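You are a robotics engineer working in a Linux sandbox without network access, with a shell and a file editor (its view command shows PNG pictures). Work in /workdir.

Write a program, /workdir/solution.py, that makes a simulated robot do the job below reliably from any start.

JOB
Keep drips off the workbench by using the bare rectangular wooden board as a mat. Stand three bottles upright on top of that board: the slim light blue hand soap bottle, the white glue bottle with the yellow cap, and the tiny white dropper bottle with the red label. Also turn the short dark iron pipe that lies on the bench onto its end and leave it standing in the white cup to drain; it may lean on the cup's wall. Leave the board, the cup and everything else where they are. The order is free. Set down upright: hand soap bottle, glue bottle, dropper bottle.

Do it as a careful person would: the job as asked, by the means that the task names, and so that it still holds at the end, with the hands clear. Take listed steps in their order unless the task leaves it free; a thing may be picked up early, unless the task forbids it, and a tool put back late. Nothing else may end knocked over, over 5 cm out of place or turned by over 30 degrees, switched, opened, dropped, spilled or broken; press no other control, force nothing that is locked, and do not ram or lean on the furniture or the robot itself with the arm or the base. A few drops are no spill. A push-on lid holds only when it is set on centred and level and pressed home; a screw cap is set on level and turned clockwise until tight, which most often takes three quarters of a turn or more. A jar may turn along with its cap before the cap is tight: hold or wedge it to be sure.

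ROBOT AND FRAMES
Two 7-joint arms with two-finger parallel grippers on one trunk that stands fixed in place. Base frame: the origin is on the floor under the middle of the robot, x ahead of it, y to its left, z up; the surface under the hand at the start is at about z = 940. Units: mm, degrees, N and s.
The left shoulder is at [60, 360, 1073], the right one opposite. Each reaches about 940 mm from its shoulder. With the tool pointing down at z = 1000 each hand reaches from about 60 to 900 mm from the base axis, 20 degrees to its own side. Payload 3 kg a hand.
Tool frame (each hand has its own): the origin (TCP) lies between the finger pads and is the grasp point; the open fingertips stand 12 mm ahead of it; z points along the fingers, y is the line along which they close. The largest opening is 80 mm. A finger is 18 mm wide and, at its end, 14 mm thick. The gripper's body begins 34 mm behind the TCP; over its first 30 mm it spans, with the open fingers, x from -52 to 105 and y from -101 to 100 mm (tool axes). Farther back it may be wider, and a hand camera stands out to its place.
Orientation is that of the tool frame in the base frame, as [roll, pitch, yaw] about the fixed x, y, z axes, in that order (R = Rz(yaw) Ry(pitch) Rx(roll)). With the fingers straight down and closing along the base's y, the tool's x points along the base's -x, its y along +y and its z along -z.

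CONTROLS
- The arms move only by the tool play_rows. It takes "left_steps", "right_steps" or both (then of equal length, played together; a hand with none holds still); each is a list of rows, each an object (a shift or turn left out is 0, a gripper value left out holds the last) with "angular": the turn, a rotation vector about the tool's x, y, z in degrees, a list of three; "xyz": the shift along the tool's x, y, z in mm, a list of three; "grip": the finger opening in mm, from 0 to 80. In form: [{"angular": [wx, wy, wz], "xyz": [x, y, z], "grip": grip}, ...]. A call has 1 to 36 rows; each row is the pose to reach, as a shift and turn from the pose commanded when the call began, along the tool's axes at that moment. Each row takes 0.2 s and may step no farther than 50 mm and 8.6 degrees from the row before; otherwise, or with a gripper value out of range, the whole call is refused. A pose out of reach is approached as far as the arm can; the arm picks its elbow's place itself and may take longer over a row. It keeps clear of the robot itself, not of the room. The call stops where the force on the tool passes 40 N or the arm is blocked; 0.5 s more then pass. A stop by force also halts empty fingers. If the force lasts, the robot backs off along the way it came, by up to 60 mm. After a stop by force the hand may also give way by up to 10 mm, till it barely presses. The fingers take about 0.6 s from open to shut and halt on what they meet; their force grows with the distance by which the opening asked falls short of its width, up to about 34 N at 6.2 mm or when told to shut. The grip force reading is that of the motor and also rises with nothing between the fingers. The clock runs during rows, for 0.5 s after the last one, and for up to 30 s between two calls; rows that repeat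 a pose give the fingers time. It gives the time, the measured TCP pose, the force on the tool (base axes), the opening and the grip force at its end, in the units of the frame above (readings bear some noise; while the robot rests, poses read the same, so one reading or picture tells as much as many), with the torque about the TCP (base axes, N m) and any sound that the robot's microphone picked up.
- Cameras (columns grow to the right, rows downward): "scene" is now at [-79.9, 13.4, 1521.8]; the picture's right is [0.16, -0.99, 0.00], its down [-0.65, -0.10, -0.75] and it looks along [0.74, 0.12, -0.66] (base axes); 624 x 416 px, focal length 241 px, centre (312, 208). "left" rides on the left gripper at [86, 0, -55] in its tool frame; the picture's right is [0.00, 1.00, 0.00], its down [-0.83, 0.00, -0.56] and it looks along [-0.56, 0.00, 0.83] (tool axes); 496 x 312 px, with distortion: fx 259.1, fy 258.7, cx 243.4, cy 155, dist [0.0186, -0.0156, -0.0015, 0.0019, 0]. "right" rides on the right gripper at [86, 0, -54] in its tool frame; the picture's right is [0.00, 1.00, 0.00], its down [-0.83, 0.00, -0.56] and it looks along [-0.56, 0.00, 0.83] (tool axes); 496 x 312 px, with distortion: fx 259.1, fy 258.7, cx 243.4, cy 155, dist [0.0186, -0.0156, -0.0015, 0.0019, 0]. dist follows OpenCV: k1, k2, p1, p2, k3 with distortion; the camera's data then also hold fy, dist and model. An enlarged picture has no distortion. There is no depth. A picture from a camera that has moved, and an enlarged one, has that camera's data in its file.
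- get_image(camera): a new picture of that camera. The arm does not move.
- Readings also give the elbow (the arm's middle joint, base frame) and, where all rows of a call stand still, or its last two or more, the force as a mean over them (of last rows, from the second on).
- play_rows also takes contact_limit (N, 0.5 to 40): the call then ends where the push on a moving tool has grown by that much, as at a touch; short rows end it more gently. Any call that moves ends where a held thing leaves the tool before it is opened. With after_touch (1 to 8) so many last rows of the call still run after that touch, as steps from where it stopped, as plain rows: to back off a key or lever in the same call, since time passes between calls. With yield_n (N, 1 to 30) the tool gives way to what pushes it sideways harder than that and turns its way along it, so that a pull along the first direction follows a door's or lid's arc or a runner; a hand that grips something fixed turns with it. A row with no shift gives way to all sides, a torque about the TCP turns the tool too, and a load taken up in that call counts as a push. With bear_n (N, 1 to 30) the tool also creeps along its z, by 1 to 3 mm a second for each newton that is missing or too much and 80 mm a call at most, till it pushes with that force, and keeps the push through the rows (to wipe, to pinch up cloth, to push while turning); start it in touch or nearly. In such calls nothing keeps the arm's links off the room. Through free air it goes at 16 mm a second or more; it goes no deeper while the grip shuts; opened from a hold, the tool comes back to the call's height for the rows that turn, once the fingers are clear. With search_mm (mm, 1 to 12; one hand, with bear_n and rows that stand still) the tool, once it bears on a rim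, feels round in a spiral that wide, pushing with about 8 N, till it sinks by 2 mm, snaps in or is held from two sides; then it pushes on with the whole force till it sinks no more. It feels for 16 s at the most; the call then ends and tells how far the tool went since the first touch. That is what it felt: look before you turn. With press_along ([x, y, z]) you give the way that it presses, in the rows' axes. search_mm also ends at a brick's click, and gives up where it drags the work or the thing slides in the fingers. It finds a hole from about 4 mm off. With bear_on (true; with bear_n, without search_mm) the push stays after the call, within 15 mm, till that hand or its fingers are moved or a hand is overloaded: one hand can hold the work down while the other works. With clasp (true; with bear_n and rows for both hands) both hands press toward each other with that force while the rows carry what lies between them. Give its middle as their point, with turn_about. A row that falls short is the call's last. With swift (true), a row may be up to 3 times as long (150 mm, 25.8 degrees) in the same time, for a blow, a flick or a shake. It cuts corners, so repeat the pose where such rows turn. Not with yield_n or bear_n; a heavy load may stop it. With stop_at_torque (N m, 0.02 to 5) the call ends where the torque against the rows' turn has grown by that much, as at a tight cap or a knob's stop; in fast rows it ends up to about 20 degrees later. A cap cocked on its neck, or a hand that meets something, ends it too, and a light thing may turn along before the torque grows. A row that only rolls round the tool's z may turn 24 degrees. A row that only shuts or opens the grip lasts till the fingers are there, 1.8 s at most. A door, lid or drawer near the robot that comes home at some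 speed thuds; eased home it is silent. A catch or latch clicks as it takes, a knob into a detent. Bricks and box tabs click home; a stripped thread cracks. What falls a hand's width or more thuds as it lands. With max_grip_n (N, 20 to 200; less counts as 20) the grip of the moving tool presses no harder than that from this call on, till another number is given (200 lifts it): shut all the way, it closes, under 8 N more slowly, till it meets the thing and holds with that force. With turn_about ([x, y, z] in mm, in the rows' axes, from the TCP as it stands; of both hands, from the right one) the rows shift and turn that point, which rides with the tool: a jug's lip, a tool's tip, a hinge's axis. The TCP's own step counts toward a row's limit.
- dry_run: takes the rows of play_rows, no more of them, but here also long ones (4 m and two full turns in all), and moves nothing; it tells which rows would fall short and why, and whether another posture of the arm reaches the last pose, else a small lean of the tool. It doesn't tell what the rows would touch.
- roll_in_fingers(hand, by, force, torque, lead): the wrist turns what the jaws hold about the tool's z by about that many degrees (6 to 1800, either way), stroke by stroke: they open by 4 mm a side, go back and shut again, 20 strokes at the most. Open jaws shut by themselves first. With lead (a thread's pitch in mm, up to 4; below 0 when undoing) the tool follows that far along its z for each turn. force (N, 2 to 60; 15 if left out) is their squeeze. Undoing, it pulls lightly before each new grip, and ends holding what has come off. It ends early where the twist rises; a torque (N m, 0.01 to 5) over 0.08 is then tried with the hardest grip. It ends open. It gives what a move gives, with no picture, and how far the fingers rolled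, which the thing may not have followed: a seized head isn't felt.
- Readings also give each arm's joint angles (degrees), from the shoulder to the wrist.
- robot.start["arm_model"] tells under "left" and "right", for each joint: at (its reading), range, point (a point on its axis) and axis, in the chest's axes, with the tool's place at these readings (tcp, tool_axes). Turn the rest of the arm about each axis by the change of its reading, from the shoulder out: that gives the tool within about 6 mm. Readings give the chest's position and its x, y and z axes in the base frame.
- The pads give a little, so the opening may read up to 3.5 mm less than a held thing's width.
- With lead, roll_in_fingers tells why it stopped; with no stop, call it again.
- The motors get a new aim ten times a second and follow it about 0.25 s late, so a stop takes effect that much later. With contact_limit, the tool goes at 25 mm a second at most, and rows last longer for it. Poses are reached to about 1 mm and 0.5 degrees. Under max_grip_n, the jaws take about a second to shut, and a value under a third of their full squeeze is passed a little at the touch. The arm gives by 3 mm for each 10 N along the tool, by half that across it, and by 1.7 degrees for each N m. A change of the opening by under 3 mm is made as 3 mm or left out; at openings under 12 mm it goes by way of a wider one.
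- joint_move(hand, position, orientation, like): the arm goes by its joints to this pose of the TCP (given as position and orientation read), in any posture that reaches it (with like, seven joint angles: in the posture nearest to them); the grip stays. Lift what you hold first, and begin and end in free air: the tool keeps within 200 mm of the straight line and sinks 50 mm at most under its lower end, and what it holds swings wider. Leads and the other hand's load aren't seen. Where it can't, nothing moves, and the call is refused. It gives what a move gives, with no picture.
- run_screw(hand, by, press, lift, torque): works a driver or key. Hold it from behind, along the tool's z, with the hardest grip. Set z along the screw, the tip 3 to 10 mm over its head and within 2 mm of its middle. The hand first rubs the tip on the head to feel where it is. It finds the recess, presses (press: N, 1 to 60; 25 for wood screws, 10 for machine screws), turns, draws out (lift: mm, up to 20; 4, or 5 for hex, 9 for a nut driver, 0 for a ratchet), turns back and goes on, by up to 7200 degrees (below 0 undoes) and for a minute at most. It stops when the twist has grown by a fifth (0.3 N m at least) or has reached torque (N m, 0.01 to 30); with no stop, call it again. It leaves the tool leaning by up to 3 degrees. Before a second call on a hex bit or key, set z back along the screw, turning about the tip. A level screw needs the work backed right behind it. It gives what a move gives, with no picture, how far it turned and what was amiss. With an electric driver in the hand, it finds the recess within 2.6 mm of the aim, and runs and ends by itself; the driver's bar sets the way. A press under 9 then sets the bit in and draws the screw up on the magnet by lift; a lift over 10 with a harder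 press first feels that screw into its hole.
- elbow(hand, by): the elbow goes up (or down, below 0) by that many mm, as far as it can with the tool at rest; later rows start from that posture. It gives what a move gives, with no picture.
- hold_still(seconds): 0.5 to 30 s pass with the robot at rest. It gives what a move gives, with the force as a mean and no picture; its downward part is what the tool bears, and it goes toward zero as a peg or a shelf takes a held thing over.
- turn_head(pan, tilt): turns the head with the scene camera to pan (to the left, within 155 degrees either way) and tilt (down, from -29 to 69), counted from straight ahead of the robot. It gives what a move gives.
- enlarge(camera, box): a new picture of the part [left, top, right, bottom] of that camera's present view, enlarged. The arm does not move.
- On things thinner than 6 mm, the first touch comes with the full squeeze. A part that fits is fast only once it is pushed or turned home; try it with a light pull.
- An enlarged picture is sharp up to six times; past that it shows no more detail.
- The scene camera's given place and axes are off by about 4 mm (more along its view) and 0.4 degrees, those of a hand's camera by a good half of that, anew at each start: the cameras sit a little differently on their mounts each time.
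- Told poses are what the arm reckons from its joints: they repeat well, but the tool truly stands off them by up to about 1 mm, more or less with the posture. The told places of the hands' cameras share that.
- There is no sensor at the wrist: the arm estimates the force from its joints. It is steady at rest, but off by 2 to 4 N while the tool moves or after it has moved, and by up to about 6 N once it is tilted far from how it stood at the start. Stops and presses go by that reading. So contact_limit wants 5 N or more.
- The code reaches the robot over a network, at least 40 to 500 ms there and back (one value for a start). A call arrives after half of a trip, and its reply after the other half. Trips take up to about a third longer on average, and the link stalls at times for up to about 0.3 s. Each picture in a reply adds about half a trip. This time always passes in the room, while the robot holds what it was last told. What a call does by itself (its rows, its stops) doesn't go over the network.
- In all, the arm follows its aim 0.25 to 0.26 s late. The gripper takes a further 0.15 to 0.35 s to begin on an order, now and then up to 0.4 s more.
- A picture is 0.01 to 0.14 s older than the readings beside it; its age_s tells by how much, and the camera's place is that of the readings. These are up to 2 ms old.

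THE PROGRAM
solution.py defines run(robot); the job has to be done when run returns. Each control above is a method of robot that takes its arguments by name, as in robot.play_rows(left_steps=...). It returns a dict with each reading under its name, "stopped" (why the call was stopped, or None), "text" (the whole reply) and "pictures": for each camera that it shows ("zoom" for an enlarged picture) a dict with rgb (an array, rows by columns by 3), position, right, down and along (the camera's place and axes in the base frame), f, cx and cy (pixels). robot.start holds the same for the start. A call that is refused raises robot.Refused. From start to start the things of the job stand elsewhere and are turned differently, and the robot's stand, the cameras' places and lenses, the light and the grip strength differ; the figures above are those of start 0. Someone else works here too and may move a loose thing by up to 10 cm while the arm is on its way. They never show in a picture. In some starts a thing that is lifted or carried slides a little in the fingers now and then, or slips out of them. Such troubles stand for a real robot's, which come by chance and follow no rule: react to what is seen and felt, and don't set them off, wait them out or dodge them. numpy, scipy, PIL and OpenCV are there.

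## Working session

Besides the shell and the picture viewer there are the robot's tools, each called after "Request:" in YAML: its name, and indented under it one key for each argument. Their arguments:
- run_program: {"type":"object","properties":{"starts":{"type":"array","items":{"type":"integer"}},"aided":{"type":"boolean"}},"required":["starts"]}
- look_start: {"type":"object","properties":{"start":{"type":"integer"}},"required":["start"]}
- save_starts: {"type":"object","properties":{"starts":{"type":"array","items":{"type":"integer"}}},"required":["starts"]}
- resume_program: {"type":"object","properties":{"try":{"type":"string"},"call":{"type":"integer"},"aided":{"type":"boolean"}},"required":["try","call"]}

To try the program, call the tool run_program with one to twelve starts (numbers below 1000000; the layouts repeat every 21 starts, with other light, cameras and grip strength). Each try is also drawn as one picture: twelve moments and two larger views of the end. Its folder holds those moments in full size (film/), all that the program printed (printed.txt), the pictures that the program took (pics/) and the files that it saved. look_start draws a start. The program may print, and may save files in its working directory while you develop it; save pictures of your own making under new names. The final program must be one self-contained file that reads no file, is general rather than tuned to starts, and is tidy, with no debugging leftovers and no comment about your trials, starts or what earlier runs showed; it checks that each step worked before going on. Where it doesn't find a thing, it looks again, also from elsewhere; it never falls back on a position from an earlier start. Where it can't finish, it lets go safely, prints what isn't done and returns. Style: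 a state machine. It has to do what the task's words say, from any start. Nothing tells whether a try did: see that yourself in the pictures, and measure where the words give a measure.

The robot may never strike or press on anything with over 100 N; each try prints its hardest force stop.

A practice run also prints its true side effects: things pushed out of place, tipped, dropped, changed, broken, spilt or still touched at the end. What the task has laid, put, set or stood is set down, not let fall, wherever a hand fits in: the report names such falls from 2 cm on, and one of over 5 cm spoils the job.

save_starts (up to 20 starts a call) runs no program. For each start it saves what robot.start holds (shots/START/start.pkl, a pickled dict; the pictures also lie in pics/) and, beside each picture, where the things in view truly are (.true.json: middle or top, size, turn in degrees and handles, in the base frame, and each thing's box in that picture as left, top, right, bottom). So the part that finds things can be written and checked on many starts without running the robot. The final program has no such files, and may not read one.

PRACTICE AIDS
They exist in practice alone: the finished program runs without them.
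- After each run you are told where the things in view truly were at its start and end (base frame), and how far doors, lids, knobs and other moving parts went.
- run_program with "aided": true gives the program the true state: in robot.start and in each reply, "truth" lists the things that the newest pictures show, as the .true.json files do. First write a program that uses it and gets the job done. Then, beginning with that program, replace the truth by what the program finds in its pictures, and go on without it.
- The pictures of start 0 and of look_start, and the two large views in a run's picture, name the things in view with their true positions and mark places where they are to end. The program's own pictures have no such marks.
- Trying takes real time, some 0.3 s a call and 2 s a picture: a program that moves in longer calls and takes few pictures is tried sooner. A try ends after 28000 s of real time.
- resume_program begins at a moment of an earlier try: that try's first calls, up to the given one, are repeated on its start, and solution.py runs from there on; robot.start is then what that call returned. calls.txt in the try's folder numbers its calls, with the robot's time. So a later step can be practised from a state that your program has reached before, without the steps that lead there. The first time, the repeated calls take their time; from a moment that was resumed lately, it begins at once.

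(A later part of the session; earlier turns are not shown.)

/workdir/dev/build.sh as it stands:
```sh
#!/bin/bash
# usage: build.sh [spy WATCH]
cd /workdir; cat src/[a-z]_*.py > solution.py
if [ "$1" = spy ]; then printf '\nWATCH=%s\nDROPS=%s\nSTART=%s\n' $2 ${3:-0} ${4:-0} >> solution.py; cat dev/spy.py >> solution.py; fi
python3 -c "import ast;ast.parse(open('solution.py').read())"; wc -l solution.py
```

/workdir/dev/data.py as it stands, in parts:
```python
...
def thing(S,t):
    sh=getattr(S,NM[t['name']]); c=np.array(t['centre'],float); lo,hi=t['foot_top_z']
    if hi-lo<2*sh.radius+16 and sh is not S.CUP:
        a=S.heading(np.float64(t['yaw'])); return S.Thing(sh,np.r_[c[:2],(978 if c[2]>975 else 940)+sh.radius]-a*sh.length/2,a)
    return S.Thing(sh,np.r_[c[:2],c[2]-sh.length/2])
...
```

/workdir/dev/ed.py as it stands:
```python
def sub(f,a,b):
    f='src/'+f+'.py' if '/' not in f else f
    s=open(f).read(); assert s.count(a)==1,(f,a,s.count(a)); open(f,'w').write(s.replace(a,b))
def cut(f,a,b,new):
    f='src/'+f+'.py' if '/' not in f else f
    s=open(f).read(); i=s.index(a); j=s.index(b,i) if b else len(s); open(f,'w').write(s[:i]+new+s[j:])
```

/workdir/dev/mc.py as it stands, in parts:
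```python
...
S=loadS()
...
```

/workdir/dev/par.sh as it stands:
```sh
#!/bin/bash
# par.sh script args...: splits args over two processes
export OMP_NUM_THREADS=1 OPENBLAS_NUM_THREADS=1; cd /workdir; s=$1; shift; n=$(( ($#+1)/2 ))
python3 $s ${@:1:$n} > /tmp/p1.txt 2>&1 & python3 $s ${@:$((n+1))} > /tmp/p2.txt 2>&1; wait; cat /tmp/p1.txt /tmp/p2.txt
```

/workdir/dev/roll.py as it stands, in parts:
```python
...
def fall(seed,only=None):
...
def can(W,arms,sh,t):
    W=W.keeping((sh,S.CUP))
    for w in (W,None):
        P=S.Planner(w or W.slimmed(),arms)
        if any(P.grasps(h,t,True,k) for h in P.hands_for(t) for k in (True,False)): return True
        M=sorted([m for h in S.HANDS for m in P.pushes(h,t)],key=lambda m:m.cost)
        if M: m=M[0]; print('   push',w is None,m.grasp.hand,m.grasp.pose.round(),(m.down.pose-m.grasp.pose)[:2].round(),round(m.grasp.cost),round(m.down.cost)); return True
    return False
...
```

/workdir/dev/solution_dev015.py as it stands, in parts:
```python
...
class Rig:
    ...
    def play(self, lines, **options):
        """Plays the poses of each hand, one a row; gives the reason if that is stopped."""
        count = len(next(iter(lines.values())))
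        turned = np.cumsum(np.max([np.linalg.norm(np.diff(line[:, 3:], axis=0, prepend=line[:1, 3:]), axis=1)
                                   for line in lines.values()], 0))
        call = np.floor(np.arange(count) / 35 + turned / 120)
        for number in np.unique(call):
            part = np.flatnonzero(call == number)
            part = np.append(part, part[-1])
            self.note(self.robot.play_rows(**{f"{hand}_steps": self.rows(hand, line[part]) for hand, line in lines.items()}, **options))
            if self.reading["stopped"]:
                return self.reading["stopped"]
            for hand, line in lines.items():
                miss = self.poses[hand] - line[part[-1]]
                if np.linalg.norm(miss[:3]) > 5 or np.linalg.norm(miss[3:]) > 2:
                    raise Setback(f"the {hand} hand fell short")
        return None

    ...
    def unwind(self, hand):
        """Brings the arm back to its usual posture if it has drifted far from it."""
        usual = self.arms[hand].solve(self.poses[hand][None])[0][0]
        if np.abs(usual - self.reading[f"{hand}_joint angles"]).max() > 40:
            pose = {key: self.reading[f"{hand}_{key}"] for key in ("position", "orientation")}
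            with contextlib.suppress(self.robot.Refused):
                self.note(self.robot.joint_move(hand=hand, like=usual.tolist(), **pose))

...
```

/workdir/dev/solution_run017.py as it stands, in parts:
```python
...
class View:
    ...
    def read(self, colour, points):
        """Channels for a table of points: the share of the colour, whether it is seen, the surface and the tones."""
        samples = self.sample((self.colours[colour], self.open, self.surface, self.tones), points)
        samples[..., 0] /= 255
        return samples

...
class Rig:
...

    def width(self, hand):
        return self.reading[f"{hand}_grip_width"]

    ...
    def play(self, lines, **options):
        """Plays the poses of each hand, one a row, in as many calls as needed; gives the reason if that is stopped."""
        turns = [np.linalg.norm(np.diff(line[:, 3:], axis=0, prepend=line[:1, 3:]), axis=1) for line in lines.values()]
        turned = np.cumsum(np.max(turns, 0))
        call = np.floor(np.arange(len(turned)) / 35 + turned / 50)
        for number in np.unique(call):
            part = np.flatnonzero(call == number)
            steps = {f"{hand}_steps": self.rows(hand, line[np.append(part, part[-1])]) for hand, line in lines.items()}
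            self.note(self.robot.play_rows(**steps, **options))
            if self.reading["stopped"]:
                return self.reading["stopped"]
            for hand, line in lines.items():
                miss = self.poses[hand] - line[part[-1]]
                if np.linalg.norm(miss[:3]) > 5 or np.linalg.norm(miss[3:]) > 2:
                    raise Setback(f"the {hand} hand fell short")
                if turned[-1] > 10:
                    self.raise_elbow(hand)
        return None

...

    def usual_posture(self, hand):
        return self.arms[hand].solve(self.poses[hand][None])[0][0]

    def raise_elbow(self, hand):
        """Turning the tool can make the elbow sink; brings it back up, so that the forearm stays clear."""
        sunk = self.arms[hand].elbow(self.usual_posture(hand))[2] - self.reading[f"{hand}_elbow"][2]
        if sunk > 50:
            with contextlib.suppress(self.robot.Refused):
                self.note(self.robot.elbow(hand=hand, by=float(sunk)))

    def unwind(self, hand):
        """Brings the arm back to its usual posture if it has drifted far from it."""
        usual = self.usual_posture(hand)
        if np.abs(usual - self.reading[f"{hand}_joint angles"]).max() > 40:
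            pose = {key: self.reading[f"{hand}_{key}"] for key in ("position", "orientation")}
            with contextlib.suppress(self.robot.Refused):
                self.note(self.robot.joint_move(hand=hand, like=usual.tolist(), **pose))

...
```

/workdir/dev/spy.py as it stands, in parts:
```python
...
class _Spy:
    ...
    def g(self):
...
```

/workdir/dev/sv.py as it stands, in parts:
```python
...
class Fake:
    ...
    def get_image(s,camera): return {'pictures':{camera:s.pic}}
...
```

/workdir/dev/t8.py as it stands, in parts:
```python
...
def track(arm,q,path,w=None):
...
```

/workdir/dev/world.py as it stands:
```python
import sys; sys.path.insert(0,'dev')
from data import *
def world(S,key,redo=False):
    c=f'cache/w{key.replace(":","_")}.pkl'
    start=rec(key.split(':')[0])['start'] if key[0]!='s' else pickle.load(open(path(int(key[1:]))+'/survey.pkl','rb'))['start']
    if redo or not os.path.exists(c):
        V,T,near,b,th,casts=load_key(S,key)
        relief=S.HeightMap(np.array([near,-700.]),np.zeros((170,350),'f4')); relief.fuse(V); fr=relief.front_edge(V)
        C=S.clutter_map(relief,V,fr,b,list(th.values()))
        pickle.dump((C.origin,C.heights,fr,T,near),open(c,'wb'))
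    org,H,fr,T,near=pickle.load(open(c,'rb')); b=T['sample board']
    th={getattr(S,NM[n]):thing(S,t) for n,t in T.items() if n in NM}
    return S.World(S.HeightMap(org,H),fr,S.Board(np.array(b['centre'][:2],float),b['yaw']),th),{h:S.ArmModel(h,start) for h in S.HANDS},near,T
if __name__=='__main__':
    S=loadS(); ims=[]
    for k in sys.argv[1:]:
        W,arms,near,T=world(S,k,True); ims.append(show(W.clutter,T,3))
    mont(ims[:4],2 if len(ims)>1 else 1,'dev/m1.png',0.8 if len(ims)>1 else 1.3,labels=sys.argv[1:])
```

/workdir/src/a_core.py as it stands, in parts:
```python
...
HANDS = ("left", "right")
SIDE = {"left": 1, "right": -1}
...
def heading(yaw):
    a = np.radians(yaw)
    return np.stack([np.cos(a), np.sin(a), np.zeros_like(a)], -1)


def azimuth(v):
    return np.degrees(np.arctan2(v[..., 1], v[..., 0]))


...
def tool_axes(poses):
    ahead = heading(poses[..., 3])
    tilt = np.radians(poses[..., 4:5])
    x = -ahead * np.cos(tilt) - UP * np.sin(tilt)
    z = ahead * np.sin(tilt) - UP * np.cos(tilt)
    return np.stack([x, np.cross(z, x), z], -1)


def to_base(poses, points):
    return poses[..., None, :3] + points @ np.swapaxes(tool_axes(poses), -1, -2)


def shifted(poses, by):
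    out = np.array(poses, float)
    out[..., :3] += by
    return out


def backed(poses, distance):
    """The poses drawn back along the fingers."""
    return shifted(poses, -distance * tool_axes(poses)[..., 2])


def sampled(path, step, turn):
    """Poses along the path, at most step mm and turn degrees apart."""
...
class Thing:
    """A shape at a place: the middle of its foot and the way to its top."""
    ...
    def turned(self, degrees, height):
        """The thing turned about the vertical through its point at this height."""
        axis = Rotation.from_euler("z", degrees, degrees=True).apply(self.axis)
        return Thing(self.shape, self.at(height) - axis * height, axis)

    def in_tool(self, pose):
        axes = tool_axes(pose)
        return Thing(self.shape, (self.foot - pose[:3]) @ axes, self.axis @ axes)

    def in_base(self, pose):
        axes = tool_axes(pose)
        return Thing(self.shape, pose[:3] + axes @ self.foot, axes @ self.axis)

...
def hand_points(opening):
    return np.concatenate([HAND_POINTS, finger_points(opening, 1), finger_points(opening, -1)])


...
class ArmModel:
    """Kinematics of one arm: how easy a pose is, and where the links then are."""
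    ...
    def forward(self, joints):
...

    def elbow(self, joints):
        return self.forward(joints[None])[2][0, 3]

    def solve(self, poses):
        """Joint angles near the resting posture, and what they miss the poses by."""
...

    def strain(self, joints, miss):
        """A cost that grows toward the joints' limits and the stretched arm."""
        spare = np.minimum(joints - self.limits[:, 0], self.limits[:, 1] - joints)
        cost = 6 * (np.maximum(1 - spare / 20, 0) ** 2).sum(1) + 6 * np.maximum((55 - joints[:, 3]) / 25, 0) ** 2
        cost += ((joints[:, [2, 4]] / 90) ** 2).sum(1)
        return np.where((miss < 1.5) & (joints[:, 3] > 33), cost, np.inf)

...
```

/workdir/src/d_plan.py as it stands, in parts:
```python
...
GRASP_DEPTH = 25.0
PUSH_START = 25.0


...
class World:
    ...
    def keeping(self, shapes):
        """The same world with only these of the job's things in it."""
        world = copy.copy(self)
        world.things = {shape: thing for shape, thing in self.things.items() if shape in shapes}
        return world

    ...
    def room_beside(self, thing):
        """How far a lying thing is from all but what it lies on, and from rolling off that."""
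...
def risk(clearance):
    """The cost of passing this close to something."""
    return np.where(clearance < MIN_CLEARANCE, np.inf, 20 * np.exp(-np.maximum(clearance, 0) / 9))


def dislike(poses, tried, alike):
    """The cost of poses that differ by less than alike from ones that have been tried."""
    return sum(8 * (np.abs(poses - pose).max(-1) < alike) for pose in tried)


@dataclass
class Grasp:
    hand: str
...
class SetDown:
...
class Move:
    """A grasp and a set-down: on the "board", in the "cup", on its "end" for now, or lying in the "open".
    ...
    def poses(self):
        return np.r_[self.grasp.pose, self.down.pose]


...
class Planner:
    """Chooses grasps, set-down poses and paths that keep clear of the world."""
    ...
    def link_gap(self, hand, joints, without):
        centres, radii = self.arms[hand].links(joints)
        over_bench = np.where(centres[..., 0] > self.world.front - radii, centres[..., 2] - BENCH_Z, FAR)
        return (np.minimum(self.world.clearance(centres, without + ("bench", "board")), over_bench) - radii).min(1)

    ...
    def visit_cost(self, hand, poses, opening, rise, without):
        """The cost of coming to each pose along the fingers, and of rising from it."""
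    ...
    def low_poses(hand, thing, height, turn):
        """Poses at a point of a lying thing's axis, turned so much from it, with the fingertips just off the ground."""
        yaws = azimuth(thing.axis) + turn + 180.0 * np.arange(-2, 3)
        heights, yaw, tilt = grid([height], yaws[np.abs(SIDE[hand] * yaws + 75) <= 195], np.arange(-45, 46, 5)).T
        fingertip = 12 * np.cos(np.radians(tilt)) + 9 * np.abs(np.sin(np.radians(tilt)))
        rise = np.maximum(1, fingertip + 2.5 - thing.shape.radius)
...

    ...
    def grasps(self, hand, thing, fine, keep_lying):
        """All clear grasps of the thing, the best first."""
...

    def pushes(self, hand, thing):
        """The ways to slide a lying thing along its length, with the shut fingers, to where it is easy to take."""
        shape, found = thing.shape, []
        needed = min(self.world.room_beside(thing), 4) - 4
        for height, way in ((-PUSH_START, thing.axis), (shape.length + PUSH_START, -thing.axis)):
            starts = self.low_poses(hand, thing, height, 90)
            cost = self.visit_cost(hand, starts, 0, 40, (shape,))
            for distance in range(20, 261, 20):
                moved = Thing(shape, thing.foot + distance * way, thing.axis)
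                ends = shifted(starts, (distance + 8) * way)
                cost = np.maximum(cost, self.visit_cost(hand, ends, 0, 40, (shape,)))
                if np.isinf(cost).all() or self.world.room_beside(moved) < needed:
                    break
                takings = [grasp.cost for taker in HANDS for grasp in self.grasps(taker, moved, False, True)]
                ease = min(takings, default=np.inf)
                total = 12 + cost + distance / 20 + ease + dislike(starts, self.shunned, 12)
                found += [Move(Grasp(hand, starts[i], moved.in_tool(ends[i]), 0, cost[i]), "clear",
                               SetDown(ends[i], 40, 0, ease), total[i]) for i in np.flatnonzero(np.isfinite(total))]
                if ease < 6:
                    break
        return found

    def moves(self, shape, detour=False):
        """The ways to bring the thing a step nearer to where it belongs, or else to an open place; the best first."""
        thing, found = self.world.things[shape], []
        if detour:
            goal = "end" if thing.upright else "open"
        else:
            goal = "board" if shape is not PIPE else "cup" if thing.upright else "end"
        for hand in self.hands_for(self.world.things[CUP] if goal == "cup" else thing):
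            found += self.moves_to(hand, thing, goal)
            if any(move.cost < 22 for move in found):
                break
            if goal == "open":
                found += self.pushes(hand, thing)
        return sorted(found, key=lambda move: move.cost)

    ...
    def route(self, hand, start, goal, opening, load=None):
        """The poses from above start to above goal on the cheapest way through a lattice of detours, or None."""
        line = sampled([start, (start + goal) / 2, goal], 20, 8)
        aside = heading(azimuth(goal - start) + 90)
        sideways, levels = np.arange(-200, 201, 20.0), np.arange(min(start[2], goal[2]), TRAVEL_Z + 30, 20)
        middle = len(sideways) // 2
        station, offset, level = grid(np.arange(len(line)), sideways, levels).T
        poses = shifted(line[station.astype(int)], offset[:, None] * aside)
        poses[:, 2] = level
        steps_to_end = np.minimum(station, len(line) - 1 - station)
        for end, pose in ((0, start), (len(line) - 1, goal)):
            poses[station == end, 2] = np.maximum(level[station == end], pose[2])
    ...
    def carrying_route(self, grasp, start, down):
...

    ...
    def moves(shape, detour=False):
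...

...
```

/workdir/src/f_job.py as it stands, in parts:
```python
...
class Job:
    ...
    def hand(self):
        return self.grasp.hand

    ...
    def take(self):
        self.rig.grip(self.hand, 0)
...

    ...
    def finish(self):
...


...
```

View /workdir/dev/m1.png

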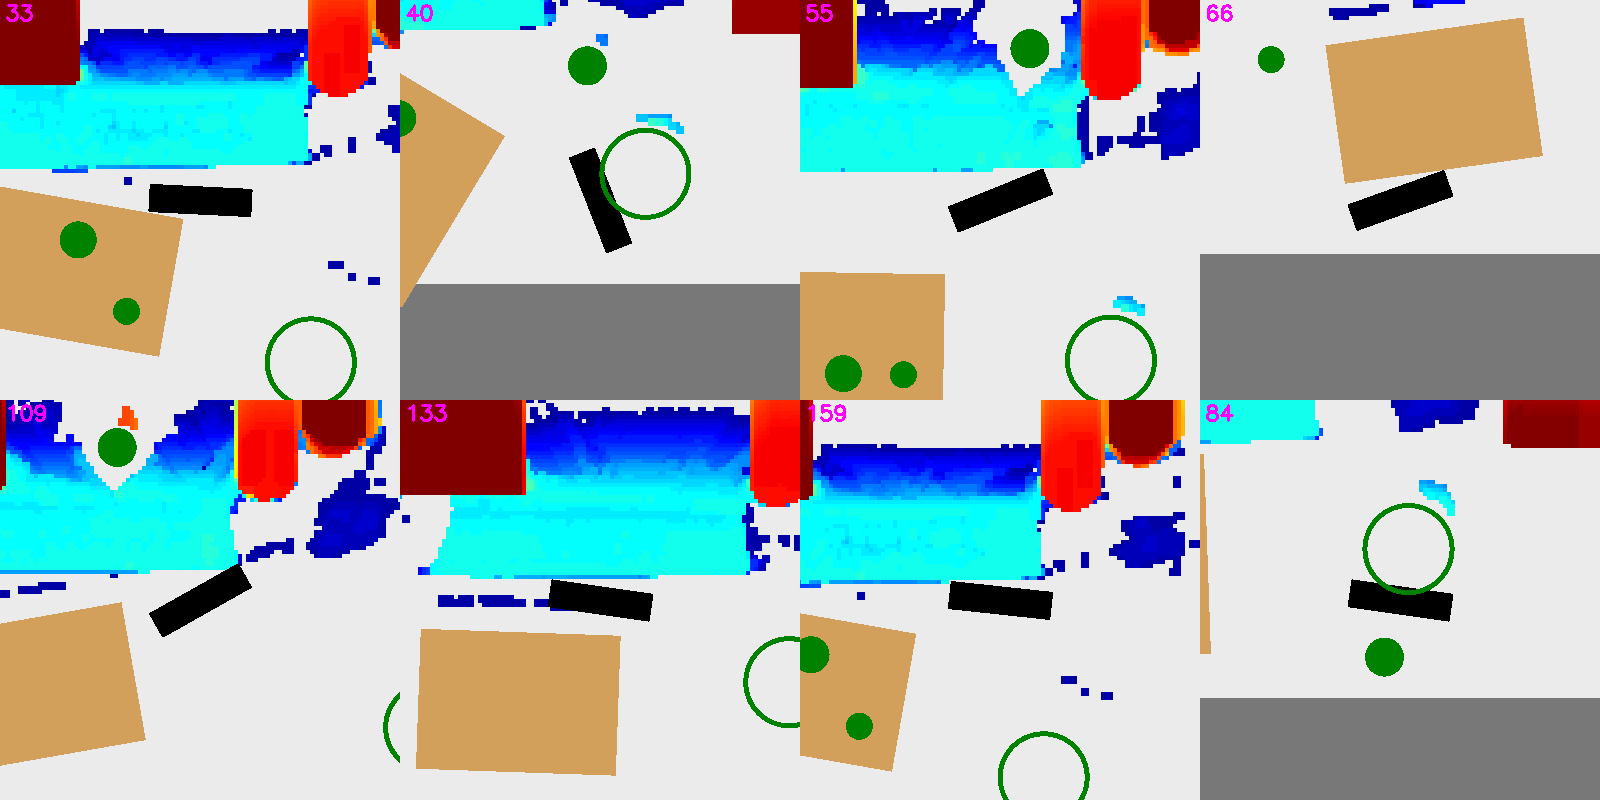

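```bash
cd /workdir && PYTHONPATH=dev python3 - <<'E'
from ed import *
cut('d_plan','    def pushes(self','    def moves(self','''    def pushes(self, hand, thing, height, across, turn):
        """Strokes of the shut fingers that bring a lying thing to where it is easy to take.

        They begin at this height along it and this far to its left, and their way is turned by this much from it.
        """
        shape, found = thing.shape, []
        left, way = heading(azimuth(thing.axis) + np.array([90, turn]))
        starts = self.low_poses(hand, thing, height, 90)
        starts = np.concatenate([shifted(starts, (across + shift) * left) for shift in (-5, 0, 5)])
        descent = to_base(np.stack([backed(starts, back) for back in (0, 8, 16, 24)], 1), hand_points(0))
        gaps = thing.distance(descent).min((1, 2))
        cost = self.visit_cost(hand, starts, 0, 40, (shape,)) + risk(2 * gaps) / 4
        needed = min(self.world.room_beside(thing), 4) - 4
        for distance in range(25, 251, 25):
            moved = Thing(shape, thing.foot + distance * way, thing.axis)
            ends = shifted(starts, np.outer(distance + gaps, way))
            cost = np.maximum(cost, self.visit_cost(hand, ends, 0, 40, (shape,)))
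            if np.isinf(cost).all() or self.world.room_beside(moved) < needed:
                break
            ease = min([grasp.cost for taker in HANDS for grasp in self.grasps(taker, moved, False, True)] + [np.inf])
            total = 12 + 4 * bool(turn % 180) + distance / 25 + ease + cost + dislike(starts, self.shunned, 12)
            found += [Move(Grasp(hand, starts[i], moved.in_tool(ends[i]), 0, cost[i]), "clear",
                           SetDown(ends[i], 40, 0, ease), total[i]) for i in np.flatnonzero(np.isfinite(total))]
            if ease < 8:
                break
        return found

''')
sub('d_plan','''                found += self.pushes(hand, thing)
''','''                found += [move for stroke in strokes(shape) for move in self.pushes(hand, thing, *stroke)]
''')
sub('d_plan','PUSH_START = 25.0\n','')
sub('d_plan','''@dataclass
class Room:''','''def strokes(shape):
    """The pushes to try on a lying thing: on its ends, straight or aslant, and on its sides."""
    on_ends = [(height, 0, turn + slant) for height, turn in ((-25, 0), (shape.length + 25, 180)) for slant in (-25, 0, 25)]
    heights = np.linspace(14, shape.heights[1] - 14, 3)
    return on_ends + [(height, -side * (shape.radius + 17), side * 90) for height in heights for side in (-1, 1)]


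@dataclass
class Room:''')
sub('dev/roll.py','''for m in P.pushes(h,t)]''','''for st in S.strokes(sh) for m in P.pushes(h,t,*st)]''')
sub('dev/roll.py','''round(m.grasp.cost),round(m.down.cost))''','''round((S.azimuth(m.down.pose-m.grasp.pose)-S.azimuth(t.axis))%360),round(m.grasp.cost),round(m.down.cost))''')
E
dev/build.sh spy False 0 105; BAD=$(grep BAD /tmp/r0.txt | grep -v floor | cut -d' ' -f1); time dev/par.sh dev/roll.py $BAD
```

```text
1788 solution.py
10 OK iron cup 134,-318,13 y123
33 BAD iron free 223,-99,13 y-93
36 OK iron free 206,383,13 y-35
   push True right [ 424. -285.  957.  111.  -40.] [41. 43.] 205 8 15
40 OK iron cup 83,-262,13 y-159
   push False right [ 761. -102.  957.  202.  -20.] [  -7. -131.] 335 16 15
55 OK iron clutter 225,-174,13 y-68
   push False right [593.  43. 957.  20. -20.] [ -10. -108.] 335 7 8
66 OK iron board 53,-29,13 y-70
76 OK iron free 196,-181,13 y80
   push False right [ 590. -366.  957.   -8.   30.] [-17.  57.] 205 7 8
84 OK iron cup 98,-292,13 y-98
   push False left [618.  55. 957. -89.  20.] [59.  1.] 180 7 8
92 OK iron board 133,51,13 y-179
101 OK iron free 295,300,13 y-49
109 BAD iron clutter 227,-172,13 y-61
133 BAD iron clutter 233,-108,13 y-98
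159 BAD iron clutter 238,-166,13 y-96
   push False right [ 799. -182.  957.  184.  -20.] [-13. 183.] 180 15 8
161 OK iron clutter 239,-107,13 y-86
real	0m43.829s
user	1m21.463s
sys	0m0.589s
```

Request:
resume_program:
  try: "017_start105"
  call: 141
  aided: true

```text
start 105: the program ran to its end; ended at 1617 s after 895 calls; force stops 0; side effects: mixing cup was pushed out of place; picture: runs/019_start105/film.png
truly, at the start (base frame, mm): hand cleaner bottle middle [812.0, 152.0, 1035.0], turned 1.0 degrees; sample board middle [650.0, -29.0, 959.0], turned -178.0 degrees; wood glue bottle middle [549.0, -276.0, 1025.0], turned 130.0 degrees; water test dropper bottle middle [597.0, 151.0, 985.0], turned 48.0 degrees; iron pipe nipple middle [674.0, 279.0, 953.0], turned -121.0 degrees; mixing cup middle [657.0, -300.0, 988.0], turned 4.0 degrees; torch gas knob middle [854.0, 542.0, 1225.0], turned to 0.0 degrees (shut 0.0, open 120.0); shop rag middle [664.0, 484.0, 960.0], its own corners [[598.0, 562.0, 943.0], [585.0, 456.0, 947.0], [665.0, 377.0, 947.0], [731.0, 532.0, 943.0]], 39% lying open; leak finder can middle [780.0, 530.0, 1025.0], turned -100.0 degrees; green tape roll middle [920.0, 90.0, 1199.0], turned -90.0 degrees; cutting oil can middle [760.0, 571.0, 1030.0], turned -80.0 degrees; spa filter box middle [920.0, 180.0, 1057.0], turned -90.0 degrees; laser level middle [890.0, 453.0, 1025.0], turned -90.0 degrees; propane torch middle [880.0, 550.0, 1186.0], turned -90.0 degrees
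truly, at the end (base frame, mm): hand cleaner bottle middle [652.0, -58.0, 1073.0], turned -165.0 degrees; sample board middle [650.0, -29.0, 959.0], turned -178.0 degrees; wood glue bottle middle [709.0, 8.0, 1063.0], turned 85.0 degrees; water test dropper bottle middle [590.0, 1.0, 1023.0], turned 46.0 degrees; iron pipe nipple middle [734.0, -283.0, 994.0], turned 70.0 degrees; mixing cup middle [736.0, -286.0, 988.0], turned 9.0 degrees; shop rag middle [664.0, 484.0, 960.0], its own corners [[598.0, 562.0, 943.0], [585.0, 456.0, 947.0], [665.0, 377.0, 947.0], [731.0, 532.0, 943.0]], 39% lying open; torch gas knob middle [854.0, 542.0, 1225.0], turned to 0.0 degrees (shut 0.0, open 120.0); torch igniter button middle [861.0, 542.0, 1270.0], slid to -0.0 (shut 0.0, open 4.0); cutting oil can middle [760.0, 571.0, 1030.0], turned -80.0 degrees; screwdriver middle [550.0, 632.0, 953.0], turned -86.0 degrees; leak finder can middle [780.0, 530.0, 1025.0], turned -100.0 degrees
truly, parts that move: torch gas knob turns from 0 (shut) to 120 (open) degrees: 0 at the start, 0 to 0 on the way, 0 at the end; heater cold valve turns from 0 (shut) to 90 (open) degrees: 90 at the start, 90 to 90 on the way, 90 at the end; torch igniter button slides from 0 (shut) to 4 (open) mm: -0 at the start, -0 to -0 on the way, -0 at the end; heater hot valve turns from 0 (shut) to 90 (open) degrees: 90 at the start, 90 to 90 on the way, 90 at the end
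carry: stopped in row 11 (right hand): the held thing left the tool; the commanded pose is now the measured one
carry: stopped in row 8 (right hand): the arm was blocked; the commanded pose is now the measured one
Done.
```

```bash
cd /workdir && python3 dev/brief.py 018 | grep -v " dry" | grep -v joint_move
```

```text
(no output)
```

```bash
cd /workdir; python3 dev/brief.py 019 | grep -v " dry" | grep -v joint_move
```

```text
== 019_start105
 PLAN glue board r [ 548 -276 1085 -0 10] 2 -> [ 712 -56 1123 -0 10] 2 32s
 PLAN drop board l [ 597 151 1005 0 0] 2 -> [ 588 -0 1043 0 -0] 1 30s
 SETBACK slid, put back
 PLAN drop board l [ 595 151 1005 0 0] 2 -> [ 588 -0 1043 0 -0] 1 30s
 PLAN hand board l [ 811 151 1105 0 40] 6 -> [ 592 -62 1143 0 40] 5 32s
 PLAN glue board r [ 711 -56 1123 45 10] 3 -> [ 708 6 1123 -0 10] 6 36s
 PLAN hand end r [ 591 -61 1143 -0 0] 2 -> [ 580 -400 1105 -0 -0] 9 84s
 SETBACK carry stopped in row 11 (right hand): the held thing left the tool; the commanded pose is now th
 PLAN hand open r [ 555 -314 958 65 30] 10 -> [ 586 -462 958 105 30] 12 51s
 PLAN hand board r [ 582 -450 958 -76 -10] 5 -> [ 651 -60 1084 75 80] 6 48s
 MOVED iron pipe nipple [673, -246, 953] -> [674, -233, 953] yaw 179 -180 tilt 6 in carry
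 MOVED mixing cup [657, -301, 988] -> [737, -289, 988] yaw 3 10 tilt 0 in carry
 SETBACK carry stopped in row 8 (right hand): the arm was blocked; the commanded pose is now the measured
 PLAN iron end r [ 640 -234 957 -0 30] 10 -> [ 580 -235 1025 90 -60] 5 37s
 PLAN hand board r [ 582 -446 958 -76 -10] 5 -> [ 652 -60 1084 90 80] 6 29s
 PLAN iron cup r [ 581 -240 1015 -0 0] 2 -> [ 736 -287 1019 -0 -0] 14 22s
 MOVED mixing cup [737, -289, 988] -> [736, -286, 988] yaw 10 9 tilt 0 in release
maxrss 387 cpu 1121
```

```bash
cd /workdir && n=$(grep -n "arm was blocked" runs/019_start105/log.txt | head -1 | cut -d: -f1); sed -n $((n-22)),$((n+22))p runs/019_start105/log.txt | cut -c1-170; grep -n "SEEN" runs/019_start105/log.txt | cut -c1-120
```

```text
  627 1194.8 r 2 [ 450.9 -430.3 1310.7    0.2    4.8] w 57.4 F [-0.5, 0.0, 1.0] gap [25.]  
  628 1195.8 r 2 [ 450.9 -430.3 1310.7    0.2    4.8] w 57.4 F [-0.5, 0.0, 1.1] gap [25.]  
  629 1198.2 r 9 [ 517.8 -445.7 1306.6  -37.8   -2.4] w 57.4 F [-1.7, 0.1, 1.5] gap [25.]  
  630 1200.6 r 9 [ 585.2 -462.1 1306.4  -75.5  -10.1] w 57.4 F [-1.4, -0.5, 1.0] gap [25.]  
  631 1202.8 r 8 [ 583.9 -461.1 1027.6  -75.4  -10.1] w 57.4 F [-1.0, 1.1, 0.7] gap [25.]  
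align 631
  633 1203.9 r 2 [ 586.  -461.2 1026.1  -75.9  -10.1] w 57.4 F [-1.4, 0.6, 1.2] gap [25.]  
reach 633
  634 1207.5 r 15 [ 582.5 -449.6  959.2  -75.4   -9.9] w 57.4 F [-3.3, -0.4, 2.4] gap [25.]  
take 634
  635 1208.8 r 2 [ 582.6 -449.3  959.3  -75.4   -9.5] w 31.4 F [-2.8, -0.7, 2.7] gap [25.]  
lift 635
  636 1210.4 r 5 [ 582.5 -449.3  992.9  -75.4  -10. ] w 31.4 F [-1.6, -0.1, -2.2] gap [25.]  
  637 1211.4 r 2 [ 582.4 -449.5  992.3  -75.4   -9.2] w 31.4 F [-1.7, 0.0, -0.5] gap [25.]  
carry 637
  638 1212.3 r 2 [ 581.5 -449.4  991.5  -75.4   -9.8] w 31.4 F [-1.2, -0.2, -0.4] gap [25.]  
  639 1215.1 r 11 [ 578.6 -357.7 1052.1  -41.6   10.4] w 31.4 F [-0.3, 0.8, -1.1] gap [25.]  
  640 1217.7 r 10 [ 572.8 -273.8 1072.6  -10.8   28.8] w 31.4 F [-1.1, -1.1, -2.4] gap [25.]  
  641 1220.3 r 10 [ 586.  -195.5 1071.6   20.4   47.2] w 31.4 F [-1.8, -1.0, -0.4] gap [25.]  
  642 1222.9 r 10 [ 630.6 -119.4 1101.9   50.9   65.6] w 31.4 F [-1.6, 0.2, -1.0] gap [25.]  
   MOVED iron pipe nipple [673.0, -246.0, 953.0] -> [674.0, -233.0, 953.0] yaw 179.0 -180.0 tilt 6 in carry
   MOVED mixing cup [657.0, -301.0, 988.0] -> [737.0, -289.0, 988.0] yaw 3.0 10.0 tilt 0 in carry
  644 1227.4 r 8 [ 645.8  -57.5 1132.5   74.3   80.1] w 31.4 F [-2.1, 1.5, 0.2] gap [25.] stopped in row 8 (right hand): the arm was blocked; the commanded pose 
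   SETBACK carry stopped in row 8 (right hand): the arm was blocked; the commanded pose is now the measured
recover 644
carry 644
  645 1229.5 r 2 [ 646.   -57.5 1132.1   74.3   80.2] w 31.4 F [-1.6, 1.4, 0.2] gap [25.]  
  646 1232.3 r 11 [ 612.2 -143.6 1078.4   40.5   59.6] w 31.4 F [-1.7, 0.4, -2.0] gap [25.]  
  648 1237.2 r 10 [ 599.2 -223.8 1078.2    9.5   41.3] w 31.4 F [-1.3, 0.9, 0.8] gap [25.]  
  649 1239.8 r 10 [ 585.9 -303.3 1078.3  -20.8   22.7] w 31.4 F [-0.9, 0.7, 0.8] gap [25.]  
  650 1242.6 r 11 [ 590.8 -396.  1038.   -55.3    2.3] w 31.4 F [-1.2, 0.9, 0.2] gap [25.]  
  651 1244.6 r 7 [ 582.3 -449.3  997.7  -75.4   -9.8] w 31.4 F [-1.6, 1.0, 0.1] gap [25.]  
  652 1245.6 r 2 [ 583.1 -449.   998.4  -75.5  -10.1] w 31.4 F [-2.2, 1.4, -0.4] gap [25.]  
lower 652
  653 1249.4 r 21 [ 582.3 -449.4  964.3  -75.5  -10.3] w 31.4 F [-0.4, 1.3, 0.4] gap [25.] stopped in row 16 (right hand): the force on the tool changed by as mu 
  654 1250.7 r 7 [ 582.2 -449.3  960.3  -75.8  -10.3] w 31.4 F [-0.2, 2.9, 2.1] gap [25.] stopped in row 4 (right hand): the force on the tool changed by as muc 
  655 1251.9 r 6 [ 583.5 -449.4  960.3  -75.8  -10.2] w 31.4 F [-0.7, 2.1, 1.6] gap [25.] stopped in row 3 (right hand): the force on the tool changed by as muc 
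release 655
  656 1253.3 r 2 [ 583.4 -449.6  960.3  -75.8   -9.7] w 58.4 F [-1.1, 2.4, 1.5] gap [25.]  
withdraw 656
  657 1255.0 r 6 [ 585.9 -461.8 1029.7  -75.9  -10. ] w 58.4 F [0.2, 0.3, 0.5] gap [25.]  
  658 1257.8 r 8 [ 586.5 -462.5 1308.8  -75.8  -10.1] w 58.4 F [-1.2, -0.1, 0.3] gap [25.]  
  659 1260.2 r 9 [ 517.8 -446.6 1310.7  -37.8   -2.7] w 58.4 F [-1.8, -1.7, 0.3] gap [25.]  
  660 1262.6 r 9 [ 450.4 -429.5 1309.9    0.2    5. ] w 58.4 F [-0.3, -0.3, 0.1] gap [25.]  
  662 1265.5 r 2 [ 450.2 -430.  1309.9   -0.2    5. ] w 58.4 F [-1.8, -0.5, 0.4] gap [25.]  
3:   SEEN front 510 board e1 hand e1 glue e1 drop e1 iron e1L cup e4
36:   SEEN front 510 board e1 hand e1 glue e0 drop e1 iron e1L cup e4
67:   SEEN front 510 board e1 hand e1 glue e0 drop e1 iron e1L cup e4
100:   SEEN front 510 board e1 hand e1 glue e1 drop e1 iron e1L cup e4
135:   SEEN front 510 board e1 hand e1 glue e1 drop e1 iron e1L cup e3
138:   SEEN front 510 board e1 hand e1 glue e1 drop e1 iron e1L cup e3
142:   SEEN front 510 board e1 hand e1 glue e1 drop e1 iron e1L cup e5
177:   SEEN front 510 board e1 hand e1 glue e1 drop e1 iron e1L cup e4
180:   SEEN front 510 board e1 hand e1 glue e1 drop e1 iron e1L cup e3
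183:   SEEN front 510 board e1 hand e1 glue e0 drop e1 iron e2L cup e4
211:   SEEN front 510 board e1 hand e1L glue e1 drop e1 iron e1L cup e4
249:   SEEN front 510 board e1 hand e2L glue e1 drop e1 iron e1L cup e3
300:   SEEN front 510 board e4 hand e2L glue e1 drop e1 iron e1L cup e4
339:   SEEN front 510 board e1 hand e2L glue e1 drop e1 iron e1 cup e3
381:   SEEN front 510 board e1 hand e0 glue e1 drop e1 iron e0 cup e3
417:   SEEN front 510 board e1 hand e1 glue e1 drop e1 iron e3 cup e3
```

```bash
cd /workdir && export OMP_NUM_THREADS=1 OPENBLAS_NUM_THREADS=1 && grep -n "elbow" runs/019_start105/calls.txt; sed -n 780,788p runs/019_start105/calls.txt; python3 - <<'E'
import sys; sys.path.insert(0,'dev')
src=open('dev/t8.py').read().split("R=rec(")[0]; exec(src)
R=rec('019_start105'); arm=S.ArmModel('right',R['start'])
for e in R['rec']:
    if e[0]=='align' and abs(e[3]['t']-1203)<3: q=np.array(e[3]['right_joint angles']); print(e[3]['t'],q)
path=np.array([[584,-461,1027,-75.4,-10],[582.5,-449.6,959,-75.4,-10],[581.5,-449.4,991.5,-75.4,-9.8],[578.6,-357.7,1052.1,-41.6,10.4],[572.8,-273.8,1072.6,-10.8,28.8],[586.,-195.5,1071.6,20.4,47.2],[630.6,-119.4,1101.9,50.9,65.6],[645.8,-57.5,1132.5,74.3,80.1]])
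for a,b in zip(path,path[1:]):
    Q=track(arm,q,S.sampled([a,b],5,1.5)); q=Q[-1]; n=arm.solve(b[None])[0]
    print(b,q,arm.elbow(q),'nom',n[0],arm.elbow(n[0]))
E
```

```text
705:705 1095.0 s elbow
716:716 1113.2 s elbow
784:784 1225.2 s elbow
788:788 1233.7 s elbow
802:802 1264.5 s elbow
780 1215.1 s play_rows
781 1217.7 s play_rows
782 1220.3 s play_rows
783 1222.9 s play_rows
784 1225.2 s elbow
785 1227.4 s play_rows
786 1229.5 s play_rows
787 1232.3 s play_rows
788 1233.7 s elbow
1202.8 [-34.   3.  20. 121.   9.  61.  58.]
[ 582. -450.  959.  -75.  -10.] [-32.   8.  21. 126.   8.  51.  58.] [ 178. -400. 1375.] nom [-19.   8.   7. 126.  10.  51.  57.] [ 180. -390. 1376.]
[ 582. -449.  992.  -75.  -10.] [-33.   5.  21. 125.   9.  56.  58.] [ 163. -391. 1382.] nom [-19.   5.   7. 125.  10.  56.  57.] [ 164. -385. 1382.]
[ 579. -358. 1052.  -42.   10.] [-26.  -8.  27. 132.  -5.  48.  46.] [ 101. -338. 1396.] nom [-10.  -7.  12. 132.  -8.  48.  48.] [ 102. -350. 1397.]
[ 573. -274. 1073.  -11.   29.] [-18. -16.  28. 144.  -7.  24.  28.] [  53. -317. 1397.] nom [ -6. -15.  16. 144. -15.  24.  34.] [  57. -337. 1399.]
[ 586. -196. 1072.   20.   47.] [ 40.  -9. -21. 150.   9.  -9. -12.] [ 100. -365. 1397.] nom [ 42.  -9. -20. 149.  20.  -9. -22.] [ 100. -363. 1397.]
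[ 631. -119. 1102.   51.   66.] [115. -42. -94. 138. -19. -14. -31.] [ 226. -519. 1305.] nom [  37.   -1.  -16.  127.  106.   28. -122.] [ 132. -334. 1391.]
[ 646.  -58. 1132.   74.   80.] [124. -80. -89. 124. -30.   8. -51.] [ 303. -570. 1132.] nom [  26.    8.  -11.  118.  102.   60. -126.] [ 176. -319. 1376.]
```

```bash
cd /workdir && cat > solution.py <<'E'
import numpy as np
np.set_printoptions(precision=0,suppress=True,linewidth=200)
def show(k,r):
    cup=[t['centre'] for t in r.get('truth',[]) if t['name']=='mixing cup']
    print(k,r['t'],np.array(r['right_position']),np.array(r['right_orientation']),np.array(r['right_joint angles']),np.array(r['right_elbow']),r.get('stopped'),cup)
    print('   ',[l[:200] for l in r.get('text','').split('\n') if not l.startswith(('left_','right_','chest','head','t:','truth'))])
def run(robot):
    show('start',robot.start); show('img',dict(robot.start,truth=robot.get_image(camera='scene')['truth']))
    show('elbow',robot.elbow(hand='right',by=80.)); r=robot.hold_still(seconds=0.5); show('img',dict(r,truth=robot.get_image(camera='scene')['truth']))
E
```

```text
(no output)
```

Request:
resume_program:
  try: "019_start105"
  call: 783
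  aided: true

```text
start 105: the program ran to its end; ended at 1229 s after 4 calls; force stops 0; side effects: hand cream tipped; hand cream on the floor; picture: runs/020_start105/film.png
truly, at the start (base frame, mm): hand cleaner bottle middle [812.0, 152.0, 1035.0], turned 1.0 degrees; sample board middle [650.0, -29.0, 959.0], turned -178.0 degrees; wood glue bottle middle [549.0, -276.0, 1025.0], turned 130.0 degrees; water test dropper bottle middle [597.0, 151.0, 985.0], turned 48.0 degrees; iron pipe nipple middle [674.0, 279.0, 953.0], turned -121.0 degrees; mixing cup middle [657.0, -300.0, 988.0], turned 4.0 degrees; torch gas knob middle [854.0, 542.0, 1225.0], turned to 0.0 degrees (shut 0.0, open 120.0); shop rag middle [664.0, 484.0, 960.0], its own corners [[598.0, 562.0, 943.0], [585.0, 456.0, 947.0], [665.0, 377.0, 947.0], [731.0, 532.0, 943.0]], 39% lying open; leak finder can middle [780.0, 530.0, 1025.0], turned -100.0 degrees; green tape roll middle [920.0, 90.0, 1199.0], turned -90.0 degrees; cutting oil can middle [760.0, 571.0, 1030.0], turned -80.0 degrees; spa filter box middle [920.0, 180.0, 1057.0], turned -90.0 degrees; laser level middle [890.0, 453.0, 1025.0], turned -90.0 degrees; propane torch middle [880.0, 550.0, 1186.0], turned -90.0 degrees
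truly, at the end (base frame, mm): hand cleaner bottle middle [521.0, 135.0, 17.0], turned -157.0 degrees; sample board middle [650.0, -29.0, 959.0], turned -178.0 degrees; wood glue bottle middle [710.0, 9.0, 1063.0], turned 82.0 degrees; water test dropper bottle middle [591.0, 1.0, 1023.0], turned 46.0 degrees; iron pipe nipple middle [673.0, -246.0, 953.0], turned 179.0 degrees; mixing cup middle [657.0, -301.0, 988.0], turned 3.0 degrees; drain auger box middle [801.0, -36.0, 982.0], turned -90.0 degrees; primer spray can middle [865.0, -238.0, 1035.0], turned -90.0 degrees; linseed oil bottle middle [920.0, -306.0, 1050.0], turned -90.0 degrees; green tape roll middle [920.0, 90.0, 1199.0], turned -90.0 degrees; shop rag middle [664.0, 484.0, 960.0], its own corners [[598.0, 562.0, 943.0], [585.0, 456.0, 947.0], [665.0, 377.0, 947.0], [731.0, 532.0, 943.0]], 39% lying open; spa filter box middle [920.0, 180.0, 1057.0], turned -90.0 degrees; torch gas knob middle [854.0, 542.0, 1225.0], turned to 0.0 degrees (shut 0.0, open 120.0); torch igniter button middle [861.0, 542.0, 1270.0], slid to -0.0 (shut 0.0, open 4.0); staple box middle [1050.0, -87.0, 1000.0], turned -90.0 degrees; cutting oil can middle [760.0, 571.0, 1030.0], turned -80.0 degrees
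truly, parts that move: torch gas knob turns from 0 (shut) to 120 (open) degrees: 0 at the start, 0 to 0 on the way, 0 at the end; torch igniter button slides from 0 (shut) to 4 (open) mm: -0 at the start, -0 to -0 on the way, -0 at the end; heater hot valve turns from 0 (shut) to 90 (open) degrees: 90 at the start, 90 to 90 on the way, 90 at the end; heater cold valve turns from 0 (shut) to 90 (open) degrees: 90 at the start, 90 to 90 on the way, 90 at the end
start 1225.0 [ 631. -119. 1102.] [ 180.   66. -129.] [115. -42. -94. 138. -18. -13. -32.] [ 226. -520. 1304.] None [[657.0, -301.0, 988.0]]
    ["right joints allow a turn about the tool's z of: [260.0, -250.0]"]
img 1225.0 [ 631. -119. 1102.] [ 180.   66. -129.] [115. -42. -94. 138. -18. -13. -32.] [ 226. -520. 1304.] None [[657.0, -301.0, 988.0]]
    ["right joints allow a turn about the tool's z of: [260.0, -250.0]"]
elbow 1227.6 [ 631. -120. 1103.] [ 180.   66. -129.] [ 144.  -20. -137.  123.  -79.  -33.   41.] [ 228. -410. 1349.] None [[657.0, -301.0, 988.0]]
    ['right hand out of reach, approached as far as the arm can: row 1']
img 1228.6 [ 631. -120. 1102.] [ 180.   66. -129.] [ 144.  -20. -137.  123.  -79.  -33.   41.] [ 228. -410. 1349.] None [[657.0, -301.0, 988.0]]
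    []
```

```bash
cd /workdir && PYTHONPATH=dev python3 - <<'E'
from ed import *
sub('e_rig','''                if turned[-1] > 10:
                    self.raise_elbow(hand)
''','')
sub('e_rig','turned / 50)','turned / 120)')
cut('e_rig','    def usual_posture','    def unwind','')
sub('e_rig','''        usual = self.usual_posture(hand)
        if np.abs(usual - self.reading[f"{hand}_joint angles"]).max() > 40:''','''        usual = self.arms[hand].solve(self.poses[hand][None])[0][0]
        if np.abs(usual - self.joints(hand)).max() > 25:''')
sub('e_rig','''    def width(self, hand):''','''    def joints(self, hand):
        return np.array(self.reading[f"{hand}_joint angles"], float)

    def width(self, hand):''')
cut('a_core','    def elbow(self','    def strain','''    def stepped(self, joints, poses):
        """The joints after the least step toward the poses, and what they missed them by before it."""
        tcp, axes, joint_points, joint_axes = self.forward(joints)
        turn = Rotation.from_matrix(tool_axes(poses) @ np.swapaxes(axes, 1, 2)).as_rotvec()
        error = np.concatenate([(poses[:, :3] - tcp) / 300, turn], 1)
        jacobian = np.concatenate([np.cross(joint_axes, tcp[:, None] - joint_points) / 300, joint_axes], 2)
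        normal = np.swapaxes(jacobian, 1, 2) @ jacobian + 0.002 * np.eye(6)
        step = np.degrees((jacobian @ np.linalg.solve(normal, error[..., None]))[..., 0])
        step /= np.maximum(np.abs(step).max(1, keepdims=True) / 15, 1)
        return np.clip(joints + step, self.limits[:, 0], self.limits[:, 1]), 300 * np.linalg.norm(error, axis=1)

    def solve(self, poses):
        """Joint angles near the resting posture, and what they miss the poses by."""
        swing = azimuth(poses[:, :3] - self.shoulder) - azimuth(self.tcp - self.shoulder)
        joints = np.tile(self.rest, (len(poses), 1))
        joints[:, 0] += swing * self.axes[0, 2]
        joints[:, 6] += (poses[:, 3] - swing) * self.axes[6, 2]
        for _ in range(30):
            joints, miss = self.stepped(joints, poses)
        return joints, miss

    def track(self, joints, path):
        """The postures along a path for an arm that moves its joints as little as it can, as the robot does."""
        postures = [joints[None]]
        for pose in np.repeat(sampled(path, 10, 3), 3, 0):
            postures.append(self.stepped(postures[-1], pose[None])[0])
        return np.concatenate(postures[::3])

''')
sub('d_plan','''        line = sampled([start, (start + goal) / 2, goal], 20, 8)
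''','''        line = sampled(turning_points(start, goal), 20, 8)
''')
sub('d_plan','''@dataclass
class Grasp:''','''SCHEDULE = [0]
def turning_points(start, goal):
    """Poses on the line from start to goal, between which the yaw changes where the tool is tilted least."""
    if not SCHEDULE[0]: return [start, (start + goal) / 2, goal]
    tilt = np.clip(0, *sorted((start[4], goal[4])))
    angles = np.array([start[3:], (start[3], tilt), (goal[3], tilt), goal[3:]])
    done = np.cumsum(np.linalg.norm(np.diff(angles, axis=0, prepend=angles[:1] + 1e-3), axis=1) + [0, 0, 1, 0])
    return list(np.column_stack([start[:3] + np.outer(done / done[-1], goal[:3] - start[:3]), angles]))


@dataclass
class Grasp:''')
E
cat > dev/sched.py <<'E'
import sys; sys.path.insert(0,'dev')
from roll import *
def rate(W,arms,near,m):
    out=[]
    for sch in (0,1):
        S.SCHEDULE[0]=sch; g,d=m.grasp,m.down; h=g.hand; P=S.Planner(W,arms); arm=arms[h]
        park=np.array([max(near+60,350),430*S.SIDE[h],1310,0,5.]); ready=S.backed(g.pose,70)
        r1=P.route(h,park,ready,g.opening); r2=P.carrying_route(g,S.shifted(g.pose,S.LIFT*S.UP),d)
        W2=W.keeping(list(W.things)); W2.things[g.held.shape]=g.held.in_base(d.pose); r3=S.Planner(W2,arms).route(h,S.backed(d.pose,70),park,d.opening)
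        if not(r1 and r2 and r3): out.append('   noroute'+''.join(str(int(bool(r))) for r in (r1,r2,r3))+' '*14); continue
        path=[park]+r1+[ready,g.pose]+r2+[d.above,d.pose]; Q=arm.track(arm.solve(park[None])[0][0],path)
        Q2=arm.track(Q[-1],[d.pose,S.backed(d.pose,70)]+r3+[park])
        s=''
        for q,pp in ((Q,path),(Q2,[d.pose,S.backed(d.pose,70)]+r3+[park])):
            X=S.sampled(pp,10,3); N=arm.solve(X)[0]; e=arm.forward(q[1:])[2][:,3]; en=arm.forward(N)[2][:,3]
            s+=f' g{P.link_gap(h,q,(g.held.shape,)).min():3.0f} sink{(en-e)[:,2].max():4.0f} st{np.abs(np.diff(q,axis=0)).max():3.0f}'
        out.append(s+f' h{max(p[2] for p in r2)-g.pose[2]:.0f}')
    S.SCHEDULE[0]=0
    return ' |'.join(out)
for a in sys.argv[1:]:
    if a[0]=='s':
        W,arms,near,T=world(S,a); steps=finish(W,arms,near)[1]
    else:
        W,arms,near,sh,t,why=fall(int(a),int(a)<1000)
        if why=='floor': continue
        steps=finish(W,arms,near,sh,2)[1]
    for th,m,way in steps:
        if max(abs(m.grasp.pose[4]),abs(m.down.pose[4]))>35 and m.goal!='clear':
            W.things=th; print(f'{a:4} {m.grasp.held.shape.name[:4]} {m.grasp.hand[0]} {m.grasp.pose[3]:4.0f},{m.grasp.pose[4]:3.0f}>{m.down.pose[3]:4.0f},{m.down.pose[4]:3.0f}',rate(W,arms,near,m),flush=True)
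E
dev/build.sh; time dev/par.sh dev/sched.py s0 s1 s2 s3 s4 s5 s6 s7 s8 1000 1001 1002 1003 1004 1005 1006 s9 s10 s12 s13 s14 s17 s19 s20 s16 1007 1008 1009 1010 1011 1012 1013
```

```text
1725 solution.py
Still running in the background as job /tmp/bash_jobs.1000/f73d9be0ad7d (pid 2609).
```

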